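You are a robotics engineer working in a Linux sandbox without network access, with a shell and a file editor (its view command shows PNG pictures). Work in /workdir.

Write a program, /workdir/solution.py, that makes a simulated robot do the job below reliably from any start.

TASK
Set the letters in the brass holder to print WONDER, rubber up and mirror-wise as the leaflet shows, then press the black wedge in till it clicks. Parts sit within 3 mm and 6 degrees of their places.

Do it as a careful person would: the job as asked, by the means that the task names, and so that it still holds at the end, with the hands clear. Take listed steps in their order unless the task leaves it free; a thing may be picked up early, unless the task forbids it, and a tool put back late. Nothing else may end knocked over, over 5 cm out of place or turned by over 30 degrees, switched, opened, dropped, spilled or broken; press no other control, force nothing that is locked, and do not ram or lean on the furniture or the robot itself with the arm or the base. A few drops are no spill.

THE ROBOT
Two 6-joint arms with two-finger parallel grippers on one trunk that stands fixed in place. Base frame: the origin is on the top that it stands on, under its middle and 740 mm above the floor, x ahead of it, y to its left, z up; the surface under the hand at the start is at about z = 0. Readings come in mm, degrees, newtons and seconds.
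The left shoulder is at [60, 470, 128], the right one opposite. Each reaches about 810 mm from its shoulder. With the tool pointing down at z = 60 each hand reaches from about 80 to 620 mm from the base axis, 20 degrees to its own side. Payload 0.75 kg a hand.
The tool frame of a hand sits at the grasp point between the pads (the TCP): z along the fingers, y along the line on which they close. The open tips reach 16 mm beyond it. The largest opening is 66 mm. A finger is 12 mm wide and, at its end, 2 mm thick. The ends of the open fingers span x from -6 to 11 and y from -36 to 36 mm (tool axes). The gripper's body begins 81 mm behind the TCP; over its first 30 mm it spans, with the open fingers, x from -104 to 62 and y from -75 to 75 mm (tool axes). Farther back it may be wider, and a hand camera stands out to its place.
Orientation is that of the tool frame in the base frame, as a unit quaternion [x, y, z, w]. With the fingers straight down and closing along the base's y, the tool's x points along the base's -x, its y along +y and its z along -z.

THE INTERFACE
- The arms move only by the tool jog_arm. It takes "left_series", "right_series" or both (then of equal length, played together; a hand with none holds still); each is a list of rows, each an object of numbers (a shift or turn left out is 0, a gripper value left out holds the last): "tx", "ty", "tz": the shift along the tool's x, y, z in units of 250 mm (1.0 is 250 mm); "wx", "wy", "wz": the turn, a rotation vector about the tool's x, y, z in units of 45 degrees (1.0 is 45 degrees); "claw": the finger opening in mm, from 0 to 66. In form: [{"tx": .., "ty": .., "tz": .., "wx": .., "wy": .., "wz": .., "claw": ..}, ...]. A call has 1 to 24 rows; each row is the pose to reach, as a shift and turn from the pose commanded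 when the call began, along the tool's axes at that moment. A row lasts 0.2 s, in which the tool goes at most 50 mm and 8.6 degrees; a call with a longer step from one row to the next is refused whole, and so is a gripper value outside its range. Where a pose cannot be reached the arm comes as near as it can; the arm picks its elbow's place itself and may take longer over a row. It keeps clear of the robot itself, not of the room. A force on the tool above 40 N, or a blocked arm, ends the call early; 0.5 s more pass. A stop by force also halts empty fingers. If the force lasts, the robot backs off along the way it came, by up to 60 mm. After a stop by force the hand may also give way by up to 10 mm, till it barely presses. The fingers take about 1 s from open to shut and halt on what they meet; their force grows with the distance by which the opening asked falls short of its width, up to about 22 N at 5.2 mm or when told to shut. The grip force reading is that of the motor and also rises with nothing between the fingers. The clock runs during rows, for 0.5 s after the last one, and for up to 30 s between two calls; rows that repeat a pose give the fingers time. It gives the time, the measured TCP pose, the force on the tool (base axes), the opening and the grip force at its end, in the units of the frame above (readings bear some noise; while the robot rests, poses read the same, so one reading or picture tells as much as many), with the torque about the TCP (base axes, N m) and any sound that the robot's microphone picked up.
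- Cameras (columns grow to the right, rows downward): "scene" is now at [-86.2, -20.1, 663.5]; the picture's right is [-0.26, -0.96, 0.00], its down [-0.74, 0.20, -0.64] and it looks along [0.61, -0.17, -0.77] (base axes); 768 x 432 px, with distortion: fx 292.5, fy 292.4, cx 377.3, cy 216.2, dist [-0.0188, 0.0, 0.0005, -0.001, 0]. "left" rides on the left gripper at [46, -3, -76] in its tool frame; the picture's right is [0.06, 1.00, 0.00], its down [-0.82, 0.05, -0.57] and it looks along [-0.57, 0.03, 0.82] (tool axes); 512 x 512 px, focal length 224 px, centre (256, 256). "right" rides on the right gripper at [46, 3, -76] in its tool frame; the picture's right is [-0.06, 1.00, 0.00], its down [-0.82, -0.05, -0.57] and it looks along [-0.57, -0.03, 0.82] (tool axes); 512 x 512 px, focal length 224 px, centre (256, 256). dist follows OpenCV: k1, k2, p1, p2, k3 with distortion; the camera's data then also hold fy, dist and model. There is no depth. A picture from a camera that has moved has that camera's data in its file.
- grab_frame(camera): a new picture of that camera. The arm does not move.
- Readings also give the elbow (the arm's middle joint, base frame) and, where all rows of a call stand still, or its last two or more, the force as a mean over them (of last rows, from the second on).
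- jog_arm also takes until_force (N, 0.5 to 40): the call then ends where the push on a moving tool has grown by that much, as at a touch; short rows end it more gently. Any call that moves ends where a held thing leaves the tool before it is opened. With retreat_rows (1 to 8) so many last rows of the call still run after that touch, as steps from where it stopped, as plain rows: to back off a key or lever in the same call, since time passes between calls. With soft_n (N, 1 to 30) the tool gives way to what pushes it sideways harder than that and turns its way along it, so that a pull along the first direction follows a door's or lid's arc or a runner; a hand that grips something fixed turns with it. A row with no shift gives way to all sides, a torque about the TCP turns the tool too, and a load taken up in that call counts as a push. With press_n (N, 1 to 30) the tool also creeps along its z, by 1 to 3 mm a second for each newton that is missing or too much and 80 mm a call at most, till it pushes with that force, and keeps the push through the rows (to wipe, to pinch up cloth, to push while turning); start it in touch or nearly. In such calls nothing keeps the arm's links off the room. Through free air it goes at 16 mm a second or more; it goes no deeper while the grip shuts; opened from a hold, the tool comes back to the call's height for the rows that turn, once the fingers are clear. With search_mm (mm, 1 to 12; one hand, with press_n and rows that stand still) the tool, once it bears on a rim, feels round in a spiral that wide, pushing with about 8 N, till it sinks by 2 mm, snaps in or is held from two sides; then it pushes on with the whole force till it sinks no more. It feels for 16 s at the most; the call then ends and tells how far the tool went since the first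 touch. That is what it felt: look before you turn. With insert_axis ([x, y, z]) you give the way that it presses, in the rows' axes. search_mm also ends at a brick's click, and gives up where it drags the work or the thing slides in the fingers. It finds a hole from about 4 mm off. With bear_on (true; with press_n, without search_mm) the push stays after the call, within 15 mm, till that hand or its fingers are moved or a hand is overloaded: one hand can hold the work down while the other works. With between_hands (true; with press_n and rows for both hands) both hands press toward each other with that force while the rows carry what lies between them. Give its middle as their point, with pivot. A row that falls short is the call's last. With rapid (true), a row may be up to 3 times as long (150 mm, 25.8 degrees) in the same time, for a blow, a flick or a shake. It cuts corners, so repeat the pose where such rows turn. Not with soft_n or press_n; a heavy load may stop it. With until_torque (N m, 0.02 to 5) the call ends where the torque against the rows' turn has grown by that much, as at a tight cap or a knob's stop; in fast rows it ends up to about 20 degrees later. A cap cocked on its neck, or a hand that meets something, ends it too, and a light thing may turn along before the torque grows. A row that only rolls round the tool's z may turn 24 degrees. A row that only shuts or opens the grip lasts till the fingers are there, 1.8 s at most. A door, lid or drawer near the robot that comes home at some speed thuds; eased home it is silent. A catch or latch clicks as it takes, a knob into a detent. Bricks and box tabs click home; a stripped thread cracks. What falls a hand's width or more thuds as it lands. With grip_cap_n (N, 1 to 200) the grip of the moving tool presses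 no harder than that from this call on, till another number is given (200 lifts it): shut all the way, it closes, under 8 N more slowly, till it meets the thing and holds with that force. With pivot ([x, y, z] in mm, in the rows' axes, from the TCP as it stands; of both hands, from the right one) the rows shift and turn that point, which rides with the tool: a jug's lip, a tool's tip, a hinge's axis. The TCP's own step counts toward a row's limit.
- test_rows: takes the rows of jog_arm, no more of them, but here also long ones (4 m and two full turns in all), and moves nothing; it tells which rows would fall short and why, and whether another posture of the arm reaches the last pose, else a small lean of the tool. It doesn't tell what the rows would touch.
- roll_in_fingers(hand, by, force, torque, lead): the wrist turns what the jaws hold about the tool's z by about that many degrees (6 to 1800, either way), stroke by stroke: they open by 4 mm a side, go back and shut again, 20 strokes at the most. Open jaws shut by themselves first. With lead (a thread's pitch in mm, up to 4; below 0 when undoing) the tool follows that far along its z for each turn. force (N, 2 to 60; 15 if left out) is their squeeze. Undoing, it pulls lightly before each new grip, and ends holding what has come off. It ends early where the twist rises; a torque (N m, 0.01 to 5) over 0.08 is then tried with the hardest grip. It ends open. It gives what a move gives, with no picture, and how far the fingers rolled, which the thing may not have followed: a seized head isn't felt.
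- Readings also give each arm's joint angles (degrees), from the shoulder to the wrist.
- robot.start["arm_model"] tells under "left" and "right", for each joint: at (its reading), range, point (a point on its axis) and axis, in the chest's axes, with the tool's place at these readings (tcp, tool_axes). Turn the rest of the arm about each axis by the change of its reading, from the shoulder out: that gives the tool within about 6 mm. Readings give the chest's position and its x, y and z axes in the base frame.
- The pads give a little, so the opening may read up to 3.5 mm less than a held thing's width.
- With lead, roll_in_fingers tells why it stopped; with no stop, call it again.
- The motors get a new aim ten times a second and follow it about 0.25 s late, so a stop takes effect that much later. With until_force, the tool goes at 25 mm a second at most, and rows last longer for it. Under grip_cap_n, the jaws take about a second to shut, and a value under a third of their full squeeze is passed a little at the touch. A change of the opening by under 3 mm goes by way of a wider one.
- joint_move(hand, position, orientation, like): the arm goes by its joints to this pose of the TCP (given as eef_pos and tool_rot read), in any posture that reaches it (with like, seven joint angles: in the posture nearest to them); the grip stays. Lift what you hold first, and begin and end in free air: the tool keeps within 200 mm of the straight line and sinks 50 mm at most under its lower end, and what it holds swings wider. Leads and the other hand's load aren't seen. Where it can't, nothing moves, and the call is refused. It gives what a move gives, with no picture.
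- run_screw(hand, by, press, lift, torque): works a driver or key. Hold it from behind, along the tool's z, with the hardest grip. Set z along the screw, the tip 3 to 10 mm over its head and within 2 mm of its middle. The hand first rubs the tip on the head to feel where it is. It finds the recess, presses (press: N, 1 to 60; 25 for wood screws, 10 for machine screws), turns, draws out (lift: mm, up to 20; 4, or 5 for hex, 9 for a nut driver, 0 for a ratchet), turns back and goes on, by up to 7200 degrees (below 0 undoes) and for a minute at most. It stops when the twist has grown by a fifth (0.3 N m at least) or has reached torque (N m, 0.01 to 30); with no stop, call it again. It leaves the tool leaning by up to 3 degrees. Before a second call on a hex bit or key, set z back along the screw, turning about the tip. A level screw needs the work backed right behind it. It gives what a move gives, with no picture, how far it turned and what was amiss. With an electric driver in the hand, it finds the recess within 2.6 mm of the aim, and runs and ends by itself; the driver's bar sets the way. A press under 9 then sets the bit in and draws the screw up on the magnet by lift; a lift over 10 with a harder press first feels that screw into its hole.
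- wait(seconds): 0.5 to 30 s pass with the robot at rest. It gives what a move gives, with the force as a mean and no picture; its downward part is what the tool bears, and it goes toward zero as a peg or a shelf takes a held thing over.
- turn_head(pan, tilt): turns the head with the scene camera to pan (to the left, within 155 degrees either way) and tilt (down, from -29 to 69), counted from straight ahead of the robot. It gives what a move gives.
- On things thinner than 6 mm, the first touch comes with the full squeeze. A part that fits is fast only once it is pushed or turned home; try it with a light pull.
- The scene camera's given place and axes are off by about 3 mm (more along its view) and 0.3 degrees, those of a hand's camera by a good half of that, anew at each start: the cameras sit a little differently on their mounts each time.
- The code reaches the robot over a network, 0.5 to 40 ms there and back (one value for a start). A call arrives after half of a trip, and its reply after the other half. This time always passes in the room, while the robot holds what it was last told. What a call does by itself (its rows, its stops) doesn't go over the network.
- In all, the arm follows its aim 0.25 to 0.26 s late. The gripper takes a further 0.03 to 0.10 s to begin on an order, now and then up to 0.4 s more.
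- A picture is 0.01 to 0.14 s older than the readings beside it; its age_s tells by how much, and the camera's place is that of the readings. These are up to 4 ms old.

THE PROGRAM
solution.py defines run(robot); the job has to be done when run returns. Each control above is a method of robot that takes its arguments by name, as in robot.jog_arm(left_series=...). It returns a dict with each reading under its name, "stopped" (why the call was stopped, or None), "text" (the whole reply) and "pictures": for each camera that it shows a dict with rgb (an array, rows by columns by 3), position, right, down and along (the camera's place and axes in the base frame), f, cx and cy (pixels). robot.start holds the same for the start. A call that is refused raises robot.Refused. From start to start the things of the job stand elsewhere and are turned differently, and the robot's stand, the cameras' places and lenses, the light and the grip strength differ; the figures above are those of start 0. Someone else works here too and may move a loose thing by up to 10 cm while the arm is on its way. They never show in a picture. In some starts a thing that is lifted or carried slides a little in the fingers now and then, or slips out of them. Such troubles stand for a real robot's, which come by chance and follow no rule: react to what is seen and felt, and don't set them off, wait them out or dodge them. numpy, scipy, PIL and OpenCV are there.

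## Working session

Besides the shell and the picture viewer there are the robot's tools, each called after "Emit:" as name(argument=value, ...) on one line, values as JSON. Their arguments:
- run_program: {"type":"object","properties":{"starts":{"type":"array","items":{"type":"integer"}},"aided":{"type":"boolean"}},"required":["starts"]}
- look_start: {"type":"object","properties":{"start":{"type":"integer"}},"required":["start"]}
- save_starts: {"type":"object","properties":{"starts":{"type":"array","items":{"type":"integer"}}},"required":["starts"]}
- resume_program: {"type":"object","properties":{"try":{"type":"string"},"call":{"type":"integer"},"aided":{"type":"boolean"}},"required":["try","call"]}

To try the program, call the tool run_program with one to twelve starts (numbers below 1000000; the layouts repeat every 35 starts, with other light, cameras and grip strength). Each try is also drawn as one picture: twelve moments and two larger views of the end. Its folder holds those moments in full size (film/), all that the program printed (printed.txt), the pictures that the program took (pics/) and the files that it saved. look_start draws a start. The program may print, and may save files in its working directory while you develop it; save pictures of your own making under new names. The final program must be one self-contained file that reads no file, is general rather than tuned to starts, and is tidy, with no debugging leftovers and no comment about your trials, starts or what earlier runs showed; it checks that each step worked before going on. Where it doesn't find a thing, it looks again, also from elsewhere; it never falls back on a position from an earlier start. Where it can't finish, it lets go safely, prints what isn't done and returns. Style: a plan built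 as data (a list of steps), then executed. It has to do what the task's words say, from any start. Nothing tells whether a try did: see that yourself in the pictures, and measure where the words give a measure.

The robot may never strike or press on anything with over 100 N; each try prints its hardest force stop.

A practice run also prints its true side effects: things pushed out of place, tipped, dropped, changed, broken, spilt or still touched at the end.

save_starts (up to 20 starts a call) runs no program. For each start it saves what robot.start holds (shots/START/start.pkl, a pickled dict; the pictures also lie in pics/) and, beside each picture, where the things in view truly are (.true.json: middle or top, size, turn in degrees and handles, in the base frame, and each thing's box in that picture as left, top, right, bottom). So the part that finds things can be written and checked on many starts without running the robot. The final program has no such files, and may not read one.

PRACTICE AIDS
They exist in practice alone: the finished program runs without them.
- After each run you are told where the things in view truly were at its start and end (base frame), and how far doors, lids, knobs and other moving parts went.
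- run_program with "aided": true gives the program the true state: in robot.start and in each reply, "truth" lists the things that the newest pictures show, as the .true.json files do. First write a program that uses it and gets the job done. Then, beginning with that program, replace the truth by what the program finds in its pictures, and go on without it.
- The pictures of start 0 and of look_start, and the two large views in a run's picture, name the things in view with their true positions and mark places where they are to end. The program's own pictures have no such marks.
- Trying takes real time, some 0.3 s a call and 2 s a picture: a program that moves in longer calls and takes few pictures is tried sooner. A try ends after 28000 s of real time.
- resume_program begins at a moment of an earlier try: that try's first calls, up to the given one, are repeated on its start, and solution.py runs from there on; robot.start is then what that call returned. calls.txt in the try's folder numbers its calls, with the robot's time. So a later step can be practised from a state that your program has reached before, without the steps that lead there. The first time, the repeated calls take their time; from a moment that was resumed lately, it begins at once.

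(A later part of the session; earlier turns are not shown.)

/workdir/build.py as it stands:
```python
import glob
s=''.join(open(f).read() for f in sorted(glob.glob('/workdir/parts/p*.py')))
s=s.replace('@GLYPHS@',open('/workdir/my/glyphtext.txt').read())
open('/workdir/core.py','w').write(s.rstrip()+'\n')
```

```bash
cd /workdir; ls; wc -l parts/* core.py solution.py; cat mk.sh
```

```text
__pycache__
an1.py
build.py
cal1.py
cal2.py
cal3.py
cal4.py
cal5.py
cal6.py
cal7.py
core.py
crop.py
dev.py
devlog.py
e1.py
ed.py
exp1.py
g1.py
g2.py
g3.py
g4.py
g5.py
g6.py
harness.py
mk.sh
mont.py
my
off.py
parts
pic.py
pics
plan1.py
q1.py
q10.py
q11.py
q2.py
q3.py
q4.py
q5.py
q6.py
q7.py
q8.py
q9.py
runs
shots
sm.py
solution.py
start0
t1.py
t2.py
t3.py
tab.py
topview.py
v1.py
v2.py
v3.py
v4.py
w1.py
w2.py
   184 parts/p1.py
   365 parts/p2.py
   176 parts/p3.py
   440 parts/p4.py
   497 parts/p5.py
  1690 core.py
  1793 solution.py
  5145 total
#!/bin/bash
# mk.sh [extra]: dev solution = core + harness (+ sabotage file)
cd /workdir && python3 build.py && cat core.py harness.py $1 > solution.py && python3 -c "import ast;ast.parse(open('solution.py').read())"
```

```bash
cd /workdir; cat parts/p1* parts/p2*
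```

```text
"""Set the rubber letters of WONDER into the brass holder and lock them with the wedge.

Lengths are in mm, angles in degrees, poses are 4 x 4 matrices in the base frame.  A piece's own
frame has its origin under its foot, z up and x along the line of type.  The holder's x points to
the end that takes the wedge, so a piece that is set has the holder's axes.
"""
import itertools
from collections import namedtuple

import cv2
import numpy as np
from scipy.ndimage import gaussian_filter1d, maximum_filter
from scipy.spatial.transform import Rotation

# ------------------------------------------------------------------------------------- the things

WEDGE = "wedge"
ROW = ("R", "E", "D", "N", "O", "W", WEDGE)      # from the holder's plain end, as in the leaflet
LETTERS = ROW.index(WEDGE)
WIDTH = {"W": 27.0, "O": 21.6, "N": 19.7, "D": 18.0, "E": 14.9, "R": 16.2, "A": 23.0, "S": 13.6,
         WEDGE: 14.0}
TWO_WAY = ("O", "N", "S", WEDGE)                 # the same after half a turn
DEPTH = 22.0
WOOD_TOP, RUBBER_TOP, GLYPH_TOP = 26.8, 29.35, 31.0
WEDGE_TOP, WEDGE_TAPER, WEDGE_FOOT = 28.0, 8.0, 7.5
HOLDER_LENGTH, HOLDER_WIDTH, RIM, FLOOR = 154.0, 39.1, 23.0, 11.0
CHANNEL_END, MARK = 66.7, 58.0                   # the dark mark on the floor is the wedge's place
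GAP = 7.0                                        # between the row and a letter that is let down

GLYPH_ART = """
@GLYPHS@
"""
GLYPHS = {letter: np.array([[".-+#".index(c) / 3 for c in line.split()[i]]
                            for line in block.splitlines()], np.float32)
          for letters, block in zip(("WOND", "ERAS"), GLYPH_ART.strip().split("\n\n"))
          for i, letter in enumerate(letters)}


def row_end(count):
    """Where along the holder a closed-up row of so many pieces ends."""
    return -CHANNEL_END + sum(WIDTH[name] for name in ROW[:count])


def slot(name):
    """Where the middle of a piece belongs along the holder."""
    return row_end(ROW.index(name)) + WIDTH[name] / 2 + (name == WEDGE)


def most_slack(name):
    """How far a row that ends with this piece may stop short, and leave room for the next one."""
    return max(0.0, CHANNEL_END - row_end(ROW.index(name) + 2) - 2 * GAP)


class Trouble(Exception):
    """A step did not come out as it should."""


# ------------------------------------------------------------------------------------------ poses

def pose(position=(0, 0, 0), rotation=None):
    matrix = np.eye(4)
    matrix[:3, 3] = position
    if rotation is not None:
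        matrix[:3, :3] = rotation
    return matrix


def spin(vector):
    return Rotation.from_rotvec(vector, degrees=True).as_matrix()


def spin_of(rotation):
    return Rotation.from_matrix(rotation[:3, :3]).as_rotvec(degrees=True)


def shift(x=0.0, y=0.0, z=0.0):
    return pose((x, y, z))


def turn(x=0.0, y=0.0, z=0.0):
    return pose(rotation=spin((x, y, z)))


def upright(x, y, yaw, z=0.0):
    return shift(x, y, z) @ turn(z=yaw)


def inverse(matrix):
    return pose(-matrix[:3, :3].T @ matrix[:3, 3], matrix[:3, :3].T)


def carry(matrix, points):
    return np.asarray(points) @ matrix[:3, :3].T + matrix[:3, 3]


def yaw_of(matrix):
    return np.degrees(np.arctan2(matrix[1, 0], matrix[0, 0]))


def lean_of(matrix):
    return np.degrees(np.arccos(np.clip(matrix[2, 2], -1, 1)))


def righting(place, axis=2):
    """The least turn that brings a face of a block square to an axis: flat, for the vertical."""
    normal = place[:3, np.argmax(abs(place[axis, :3]))]
    sine = np.cross(normal * np.sign(normal[axis]), np.eye(3)[axis])
    return np.degrees(sine / np.sinc(np.arcsin(np.linalg.norm(sine)) / np.pi))


def turned(place, vector, point):
    """A pose turned in the base frame about one of its own points."""
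    pivot = pose(carry(place, point))
    return pivot @ turn(*vector) @ inverse(pivot) @ place


def angle_between(a, b):
    return np.linalg.norm(spin_of(inverse(a) @ b))


def nudges(place, xs, ys, yaws):
    """A pose shifted along its own level axes and turned about the vertical, in all these ways."""
    frame = upright(*place[:2, 3], yaw_of(place))
    grid = np.array(list(itertools.product(xs, ys, yaws)), float)
    moves = np.tile(np.eye(4), (len(grid), 1, 1))
    moves[:, :3, :3], moves[:, :2, 3] = spin(grid[:, 2:] * (0, 0, 1)), grid[:, :2]
    return frame @ moves @ inverse(frame) @ place


def wrap(angle, period=360):
    return (angle + period / 2) % period - period / 2


def apart(a, b):
    """Level distance between two poses."""
    return np.hypot(*(a[:2, 3] - b[:2, 3]))


def between(a, b, part):
    return pose(a[:3, 3] + part * (b[:3, 3] - a[:3, 3]),
                a[:3, :3] @ spin(part * spin_of(inverse(a) @ b)))


# ------------------------------------------------------------------------------------- kinematics

SIDE = {"left": 1, "right": -1}
SHOULDER = {hand: np.array([60.0, 470.0 * side, 128.0]) for hand, side in SIDE.items()}
UPPER_ARM, FOREARM, HAND_LENGTH = np.array([59.55, 0.0, 300.0]), 300.0, 199.8
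JOINT_RANGE = np.array([[-175, -104, 2, -175, -105, -175], [175, 70, 178, 175, 126, 175]])
FLANGE = np.array([[0.0, 0.0, 1.0], [0.0, 1.0, 0.0], [-1.0, 0.0, 0.0]])
DOWN = turn(y=180)                               # fingers down, the camera looking along +x
Chain = namedtuple("Chain", "tool axes points")


def forward(hand, joints):
    """The tool's pose, and each joint's axis and place.  Both arms count as the right one."""
    links = ((2, (0, 0, 0)), (1, UPPER_ARM), (1, (FOREARM, 0, 0)), (0, (0, 0, 0)),
             (1, (0, 0, 0)), (0, (HAND_LENGTH, 0, 0)))
    place, rotation, axes, points = SHOULDER[hand], np.eye(3), [], []
    for angle, (axis, link) in zip(np.subtract(joints, (0, 0, 90, 0, 0, 0)), links):
        axes.append(rotation[:, axis])
        points.append(place)
        rotation = rotation @ spin(np.eye(3)[axis] * angle)
        place = place + rotation @ link
    return Chain(pose(place, rotation @ FLANGE), np.array(axes), np.array(points))


def joints_for(hand, tool):
    """The joint angles for a tool pose; out of reach, those of the stretched arm."""
    wrist = tool[:3, 3] - HAND_LENGTH * tool[:3, 2] - SHOULDER[hand]
    span, upper = np.linalg.norm(wrist), np.linalg.norm(UPPER_ARM)
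    cosines = ((upper ** 2 + span ** 2 - FOREARM ** 2) / (2 * upper * span),
               (upper ** 2 + FOREARM ** 2 - span ** 2) / (2 * upper * FOREARM))
    at_shoulder, at_elbow = np.degrees(np.arccos(np.clip(cosines, -1, 1)))
    crook, swing, rise = np.degrees(np.arctan2((UPPER_ARM[0], wrist[1], wrist[2]),
                                               (UPPER_ARM[2], wrist[0], np.hypot(*wrist[:2]))))
    shoulder, elbow = 90 - rise - at_shoulder - crook, 180 - at_elbow + crook
    forearm = spin((0, 0, swing)) @ spin((0, shoulder + elbow - 90, 0))
    m = forearm.T @ tool[:3, :3] @ FLANGE.T
    wrist_joints = np.arctan2((m[1, 0], np.hypot(m[0, 1], m[0, 2]), m[0, 1]),
                              (-m[2, 0], m[0, 0], m[0, 2]))
    return np.r_[swing, shoulder, elbow, np.degrees(wrist_joints)]


# ----------------------------------------------------------------------------------------- vision

RED, YELLOW, DARK, GREY = range(4)               # what sets a thing off; GREY: lighter or darker
CHANNELS = np.array([[1, -1.4, 0.4], [0, 1, -1], [-1 / 3] * 3, [1 / 3] * 3], np.float32)
BLACK = 72                                       # darker than any shadow
FINGER_OUTLINE = np.array([[15.3, 19.3, -20], [8.17, 0.48, 18.24], [-1.29, -0.22, 16.34],
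                           [-14.5, 3.45, -20]])
Fit = namedtuple("Fit", "pose share count across")   # of the edge points met; across: not along x


class Solid:
    """Stacked rectangles (width, depth, z) of one colour; an open end adjoins another solid."""

    def __init__(self, channel, rings, bottom=True, top=True, seam=None, x=0.0):
        self.channel, self.seam = channel, seam
        self.corners = np.array([(x + sx * w / 2, sy * d / 2, z) for w, d, z in rings
                                 for sx, sy in ((1, -1), (1, 1), (-1, 1), (-1, -1))])
        last = len(self.corners) - 4
        self.faces = [(r + i, r + (i + 1) % 4, r + 4 + (i + 1) % 4, r + 4 + i)
                      for r in range(0, last, 4) for i in range(4)]
        self.faces += [(3, 2, 1, 0)] * bottom + [tuple(range(last, last + 4))] * top
        a, b, c = (self.corners[[face[i] for face in self.faces]] for i in range(3))
        self.normals = np.cross(b - a, c - b)
        self.offsets = (self.normals * a).sum(1)

    def outline(self, eye):
        """The edges round the faces that an eye sees, all running the same way."""
        edges = {(face[i], face[(i + 1) % 4]) for i in range(4)
                 for face in itertools.compress(self.faces, self.normals @ eye > self.offsets)}
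        return [(self.corners[i], self.corners[j], self.channel) for i, j in sorted(edges)
                if (j, i) not in edges
                and not self.corners[i, 2] == self.corners[j, 2] == self.seam]


class Shape:
    def __init__(self, *solids):
        self.solids = solids
        self.corners = np.vstack([solid.corners for solid in solids])
        self.middle = (self.corners.min(0) + self.corners.max(0)) / 2

    def outline(self, eye):
        return [edge for solid in self.solids for edge in solid.outline(eye)]

    def resting(self, rotation, x, y, z=0.0):
        """Its pose when it rests at height z, turned so, with its middle over x, y."""
        middle, lowest = carry(rotation, self.middle), carry(rotation, self.corners)[:, 2].min()
        return shift(x - middle[0], y - middle[1], z - lowest) @ rotation


class FilledHolder(Shape):
    """The holder and the rubber of its letters.  Its end faces mirror the table and don't count."""

    def __init__(self, count, slack):
        length = row_end(count) + CHANNEL_END
        rings = [(length, DEPTH, FLOOR + z) for z in (WOOD_TOP, RUBBER_TOP)]
        rubber = Solid(RED, rings, x=slack + length / 2 - CHANNEL_END)
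        super().__init__(*HOLDER.solids, *[rubber] * (count > 0))

    def outline(self, eye):
        return [(a, b, channel) for a, b, channel in super().outline(eye)
                if a[0] != b[0] or min(a[2], b[2]) >= RIM]


class Fingers:
    """The outline of both fingers in the tool's frame."""
    middle = np.zeros(3)

    def __init__(self, opening):
        one = FINGER_OUTLINE + (0, opening / 2, 0)
        self.sides = one, one * (1, -1, 1)

    def outline(self, _eye):
        return [(a, b, DARK) for line in (self.sides[0], self.sides[1][::-1])
                for a, b in zip(line, line[1:])]


def stamp_shape(width):
    return Shape(Solid(YELLOW, [(width, DEPTH, 0), (width, DEPTH, WOOD_TOP)], top=False,
                       seam=WOOD_TOP),
                 Solid(RED, [(width, DEPTH, WOOD_TOP), (width, DEPTH, RUBBER_TOP)], bottom=False))


SHAPES = {letter: stamp_shape(WIDTH[letter]) for letter in GLYPHS}
TOPS = {letter: Shape(shape.solids[-1]) for letter, shape in SHAPES.items()}
TOPS[WEDGE] = Shape(Solid(GREY, [(WIDTH[WEDGE], DEPTH, WEDGE_TOP - z) for z in (0.1, 0)]))
SHAPES[WEDGE] = Shape(Solid(DARK, [(WEDGE_FOOT, DEPTH, 0), (WIDTH[WEDGE], DEPTH, WEDGE_TAPER),
                                   (WIDTH[WEDGE], DEPTH, WEDGE_TOP)]))
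HOLDER = Shape(Solid(YELLOW, [(HOLDER_LENGTH, HOLDER_WIDTH, 1),
                              (HOLDER_LENGTH, HOLDER_WIDTH, RIM)]))


def remap(image, pixels):
    grid = np.float32(pixels).reshape(len(pixels), -1, 2)
    values = cv2.remap(image, grid, None, cv2.INTER_LINEAR, borderMode=cv2.BORDER_REPLICATE)
    return values.reshape(pixels.shape[:-1] + image.shape[2:])


def likeness(a, b):
    a, b = a - a.mean(), b - b.mean()
    return float((a * b).sum() / (np.linalg.norm(a) * np.linalg.norm(b) + 1e-9))


def spread_of(place, tilt):
    """How far a guess at a resting piece may be off, about and along its own axes."""
    up = abs(place[2, :3])
    return np.r_[tilt + (6 - tilt) * up, 4 + up]


def camera_pose(picture):
    axes = np.array([picture["right"], picture["down"], picture["along"]]).T
    return pose(picture["position"], Rotation.from_matrix(axes).as_matrix())


class View:
    """A picture, balanced so that the table is a middle grey, and its camera's pose."""

    def __init__(self, picture, camera):
        self.camera = camera
        self.focal = np.array([picture["f"], picture.get("fy", picture["f"])])
        self.centre = np.array([picture["cx"], picture["cy"]]) - 0.5
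        rgb = np.float32(picture["rgb"])
        if "dist" in picture:
            lens = np.eye(3)
            lens[[0, 1], [0, 1]], lens[:2, 2] = self.focal, self.centre
            rgb = cv2.undistort(rgb, lens, np.array(picture["dist"], float))
        lit = rgb[::4, ::4].reshape(-1, 3)
        lit = lit[lit.min(1) > 0.55 * np.percentile(lit.min(1), 85)]
        tint = np.median(lit / lit.mean(1, keepdims=True), 0)
        self.rgb = np.float32(rgb * 140 / (tint * np.median(lit.mean(1))))
        self.channels = self.rgb @ CHANNELS.T
        soft = cv2.GaussianBlur(self.channels, (0, 0), 0.8)
        self.grey = soft[..., GREY]
        self.redness = soft[..., RED] / (self.grey + 20)
        self.yellowness = soft[..., YELLOW] / (self.grey + 20)
        self.warmth = self.redness + 1.4 * self.yellowness
        darkness = 0.5 - self.grey / 280
        self.tints = np.clip(np.dstack([self.redness, self.yellowness, darkness, darkness]), 0, 0.5)
        self.blind = np.ones(rgb.shape[:2], np.uint8)
        self.blind[5:-5, 5:-5] = 0

    def project(self, points):
        local = carry(inverse(self.camera), points)
        return self.focal * local[..., :2] / np.maximum(local[..., 2:], 5) + self.centre

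    def drop(self, pixels, z):
        """The points at height z that these pixels show."""
        flat = (np.asarray(pixels, float) - self.centre) / self.focal
        rays = np.concatenate([flat, np.ones_like(flat[..., :1])], -1) @ self.camera[:3, :3].T
        eye = self.camera[:3, 3]
        return eye + rays * (z - eye[2]) / np.minimum(rays[..., 2:], -1e-3)

    def cover(self, mask, points, margin=4):
        """Paint the outline of a convex thing into a mask."""
        hull = cv2.convexHull(np.int32(np.clip(self.project(points), -4000, 4000)))
        cv2.fillConvexPoly(mask, hull, 1)
        if margin:
            cv2.polylines(mask, [hull], True, 1, 2 * margin)
        return mask

    def hide_fingers(self, tool, opening):
        for side in Fingers(opening).sides:
            outer, tip, heel, inner = self.project(carry(tool, side))
            away = np.sign(outer[0] - tip[0]) * 600
            edge = np.int32([outer + (away, -70), outer, tip, heel, heel + 8 * (inner - heel),
                             outer + (away, 600)])
            cv2.fillPoly(self.blind, [edge], 1)
            cv2.polylines(self.blind, [edge], True, 1, 7)
        self.blind[470:] = 1

    def hidden(self, pixels, blind=None):
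        blind = self.blind if blind is None else blind
        pixels = np.int32(np.clip(pixels + 0.5, 0, np.array(blind.shape[::-1]) - 1))
        return blind[pixels[..., 1], pixels[..., 0]] > 0

    def sample(self, image, points):
        return remap(image, self.project(points))

    def edge_points(self, shape, place, blind, spacing=5):
        """Points along the outline in view: in the shape's frame, their direction and channel."""
        found = [np.zeros((0, 7))]
        for a, b, channel in shape.outline(carry(inverse(place), self.camera[:3, 3])):
            part = np.linspace(0, 1, 60)
            pixels = self.project(carry(place, a + np.outer(part, b - a)))
            run = np.r_[0, np.cumsum(np.minimum(np.hypot(*np.diff(pixels, axis=0).T), 30))]
            count = int((run[-1] - 4) / spacing)
            if count > 0:
                part = np.interp(2 + (np.arange(count) + 0.5) * (run[-1] - 4) / count, run, part)
                way = np.r_[(b - a) / np.linalg.norm(b - a), channel]
                found.append(np.c_[a + np.outer(part, b - a), np.tile(way, (count, 1))])
        found = np.vstack(found)
        found = found[~self.hidden(self.project(carry(place, found[:, :3])), blind)]
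        return found[:, :3], found[:, 3:6], np.int32(found[:, 6])

    def find_edges(self, place, points, ways, channels, reach, on_brass):
        """Seek each edge across its line, where its channel falls off toward the outside."""
        pixels = self.project(carry(place, points))
        along = self.project(carry(place, points + 0.1 * ways)) - pixels
        along /= np.linalg.norm(along, axis=1, keepdims=True) + 1e-9
        outward = along[:, ::-1] * (-1, 1)
        steps = np.arange(-reach - 2, reach + 2.01, 0.25)
        grid = (pixels[:, None, None] + steps[:, None, None] * outward[:, None, None]
                + np.arange(-2, 3)[:, None] * along[:, None, None])
        index = np.arange(len(points))
        profile = remap(self.channels, grid).mean(2)[index, :, channels]
        fall = -4 * gaussian_filter1d(profile, 2.4, axis=1, order=1)[:, 7:-7]
        either_way = (channels == GREY) | on_brass & (channels == YELLOW)
        fall[either_way] = abs(fall[either_way])
        steps, middle = steps[8:-8], fall[:, 1:-1]
        peaks = np.where((middle > fall[:, :-2]) & (middle >= fall[:, 2:]), middle, 0)
        best = np.argmax(peaks * np.exp(-0.5 * (steps / reach) ** 2), 1)
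        a, b, c = (fall[index, best + i] for i in range(3))
        offset = steps[best] + 0.125 * (a - c) / np.minimum(a - 2 * b + c, -1e-6)
        clear = peaks[index, best] > np.where(channels >= DARK, 7, 3)
        return pixels + np.where(clear, offset, 0)[:, None] * outward, outward, clear

    def fit(self, shape, guess, spread, reaches=(6, 4, 3, 2, 2), blind=None, on_brass=False):
        """Lay a shape's outline on the picture's edges.

        spread tells how far the guess may be off: turns about, then shifts along its own axes.
        """
        def moved(change):
            rotation = spin(change[:3])
            return guess @ pose(shape.middle + change[3:] - rotation @ shape.middle, rotation)

        change, firmness = np.zeros(6), np.diag(np.power(spread, -2.0))
        for reach in reaches:
            points, ways, channels = self.edge_points(shape, moved(change), blind)
            if len(points) < 4:
                return Fit(guess, 0.0, 0, 0)
            edges, outward, clear = self.find_edges(moved(change), points, ways, channels, reach,
                                                    on_brass)

            def misses(change):
                return ((self.project(carry(moved(change), points)) - edges) * outward).sum(1)

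            slopes = np.array([misses(change + 0.01 * step) - misses(change - 0.01 * step)
                               for step in np.eye(6)]).T / 0.02
            for scale in (reach / 2, reach / 3, reach / 4):
                miss = misses(change)
                weighed = slopes.T * clear / (1 + (miss / scale) ** 2) ** 2 / (0.2 * reach) ** 2
                change = change - np.linalg.solve(weighed @ slopes + firmness,
                                                  weighed @ miss + firmness @ change)
        met = clear & (abs(misses(change)) < 1.0)
        return Fit(moved(change), met.mean(), met.sum(), met[abs(ways[:, 0]) < 0.5].sum())

    def contrasts(self, shape, places, blind, gap):
        """For poses round the middle one, how sharply a shape's colours lie inside its outline."""
        guess = places[len(places) // 2]
        points, ways, channels = self.edge_points(shape, guess, np.zeros_like(self.blind), 7)
        if not len(points):
            return np.zeros(len(places))
        ends = np.einsum("nij,kpj->knpi", places[:, :3, :3], np.array([points, points + ways]))
        pixels, ahead = self.project(ends + places[:, None, :3, 3])
        outward = (ahead - pixels)[..., ::-1] * (-1, 1)
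        outward *= gap / (np.linalg.norm(outward, axis=-1, keepdims=True) + 1e-9)
        seen = ~self.hidden(pixels, blind)
        step = remap(self.tints, pixels - outward) - remap(self.tints, pixels + outward)
        step = step[:, np.arange(len(points)), channels]
        step = np.where(channels == GREY, abs(step), step)
        return (step * seen).sum(1) / (seen.sum(1) + 0.15 * len(points))

    def best_outline(self, shape, places, blind=None, gap=2.5):
        """Of poses round the middle one, that which suits the picture best."""
        distance = np.linalg.norm(places[:, :3, 3] - places[len(places) // 2, :3, 3], axis=1)
        return places[np.argmax((self.contrasts(shape, places, blind, gap) + 1e-6) * (400 - distance))]

    def blobs(self, mask, least):
        """The pixels of each connected patch of a mask."""
        count, labels, stats, _ = cv2.connectedComponentsWithStats(np.uint8(mask))
        return [np.argwhere(labels[y:y + h, x:x + w] == i)[:, ::-1] + (x, y)
                for i, (x, y, w, h, area) in enumerate(stats) if i and area >= least]

    def cluttered(self):
        """The blind pixels, and those of dark things much larger than the wedge."""
        radius = self.focal[0] * 32 / self.camera[2, 3]
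        core = cv2.distanceTransform(np.uint8(self.grey < BLACK + 9), cv2.DIST_L2, 5) > radius
        return self.blind | (cv2.distanceTransform(np.uint8(~core), cv2.DIST_L2, 5) < radius + 3)

    def things(self, where, least):
        """The patches of wood and rubber, and the small black patches beside them."""
        brass = cv2.erode(np.uint8(self.yellowness > 0.5), np.ones((3, 3)))
        where = where & (cv2.dilate(brass, np.ones((9, 9))) == 0)
        warm, taken = self.blobs(where & (self.warmth > 0.25), least), self.cluttered()
        for pixels in warm:
            self.cover(taken, self.drop(pixels, 0), 3)
        thin = np.ones((1 + 2 * int(self.focal[0] * 3 / self.camera[2, 3]),) * 2)
        black = np.uint8(where & (taken == 0) & (self.grey < BLACK))
        return warm, self.blobs(cv2.morphologyEx(black, cv2.MORPH_OPEN, thin), least)

    def ground(self):
        """The point of the table behind each pixel."""
        return self.drop(np.moveaxis(np.indices(self.grey.shape)[::-1], 0, -1), 0)

    def shows(self, point, radius=0.0):
        """Whether what lies round a point is in the clear, and seen from steeply above."""
        ray = self.camera[:3, 3] - point
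        around = point + radius * np.array([[1, 0, 0], [0, 1, 0], [-1, 0, 0], [0, -1, 0]])
        return np.hypot(*ray[:2]) < 1.1 * ray[2] and not self.hidden(self.project(around)).any()

    def face(self, place, width, z=GLYPH_TOP - 0.3):
        """The ink on a stamp's top, laid out like the glyphs."""
        ticks = (np.arange(14) - 6.5) / 16
        points = np.stack(np.broadcast_arrays(ticks * width, -ticks[:, None] * DEPTH, z), -1)
        return -self.sample(self.rgb, carry(place, points))[..., 0]

    def reads(self, letter, place):
        return likeness(self.face(place, WIDTH[letter]), GLYPHS[letter])

    def label(self, letter, place):
        """How much better index letters show on the y sides of a stamp than on its x sides."""
        eye, marks = carry(inverse(place), self.camera[:3, 3]), 0.0
        for axis, sign in ((1, 1), (0, -1)):
            half = (WIDTH[letter], DEPTH)[axis] / 2
            slant = (abs(eye[axis]) - half) / np.linalg.norm(eye)
            if slant > 0.15:
                points = np.zeros((15, 15, 3))
                points[..., axis] = np.sign(eye[axis]) * half
                points[..., 1 - axis] = np.linspace(-5, 5, 15)
                points[..., 2] = np.linspace(9, 22, 15)[:, None]
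                wood = self.sample(self.grey, carry(place, points))
                marks += sign * (wood.std(1).mean() / wood.mean() - 0.04)
        return marks

    def rubber_tops(self, z):
        """Guesses at the pose of each red top: (pose, extent along x, extent along y)."""
        red = cv2.morphologyEx(np.uint8(self.redness > 0.26), cv2.MORPH_CLOSE, np.ones((5, 5)))
        for pixels in self.blobs(red, 60):
            points = self.drop(pixels, z + RUBBER_TOP - 0.6)
            (x, y), (a, b), yaw = cv2.minAreaRect(np.float32(points[:, :2]))
            if 10 < min(a, b) and max(a, b) < 38 and self.hidden(pixels).mean() < 0.15:
                yield upright(x, y, yaw, z), a, b

    def read_stamp(self, top, a, b, tilt):
        """Which letter a red top shows: (letter, fit), or None."""
        guesses = []
        for quarter, letter in itertools.product(range(4), GLYPHS):
            if quarter < 2 or letter not in TWO_WAY:
                place, (along, across) = top @ turn(z=90 * quarter), ((a, b), (b, a))[quarter % 2]
                misfit = abs(np.log(along / across * DEPTH / WIDTH[letter]))
                guesses.append((self.reads(letter, place) - misfit, letter, place))
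        results = []
        for _, letter, place in sorted(guesses, key=lambda guess: -guess[0])[:4]:
            fit = self.fit(SHAPES[letter], place, spread_of(place, tilt), (4, 3, 2, 2))
            match = self.reads(letter, fit.pose)
            if match > 0.68 and fit.share > 0.55:
                hint = np.clip(self.label(letter, fit.pose), -0.05, 0.05) * (letter == "O")
                results.append((match + 0.2 * fit.share + hint, letter, fit))
        return max(results, key=lambda result: result[0])[1:] if results else None

    def make_out(self, name, point, rests, tilt, shapes=SHAPES):
        """The fit of a piece that rests in one of these ways near a point, or None."""
        shape, blind, guesses = shapes[name], self.cluttered(), []
        ticks = np.linspace(-13.5, 13.5, 19)
        for rest in rests:
            for yaw in range(0, 180 if abs(rest[2, 2]) > 0.5 else 360, 12):
                place = SHAPES[name].resting(turn(z=yaw) @ rest, *point[:2])
                places = nudges(place, ticks, ticks, [0])
                scores = self.contrasts(shape, places, blind, 2)
                peaks = scores == maximum_filter(scores.reshape(len(ticks), -1), 5).ravel()
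                guesses += zip(scores[peaks], places[peaks])
        fits = [self.fit(shape, place, spread_of(place, tilt), (4, 3, 2, 2), blind)
                for _, place in sorted(guesses, key=lambda guess: -guess[0])[:10]]
        fit = max(fits, key=lambda fit: fit.share * np.sqrt(fit.count))
        return fit if fit.share > (0.7 if shapes is SHAPES else 0.8) and fit.count > 7 else None
```

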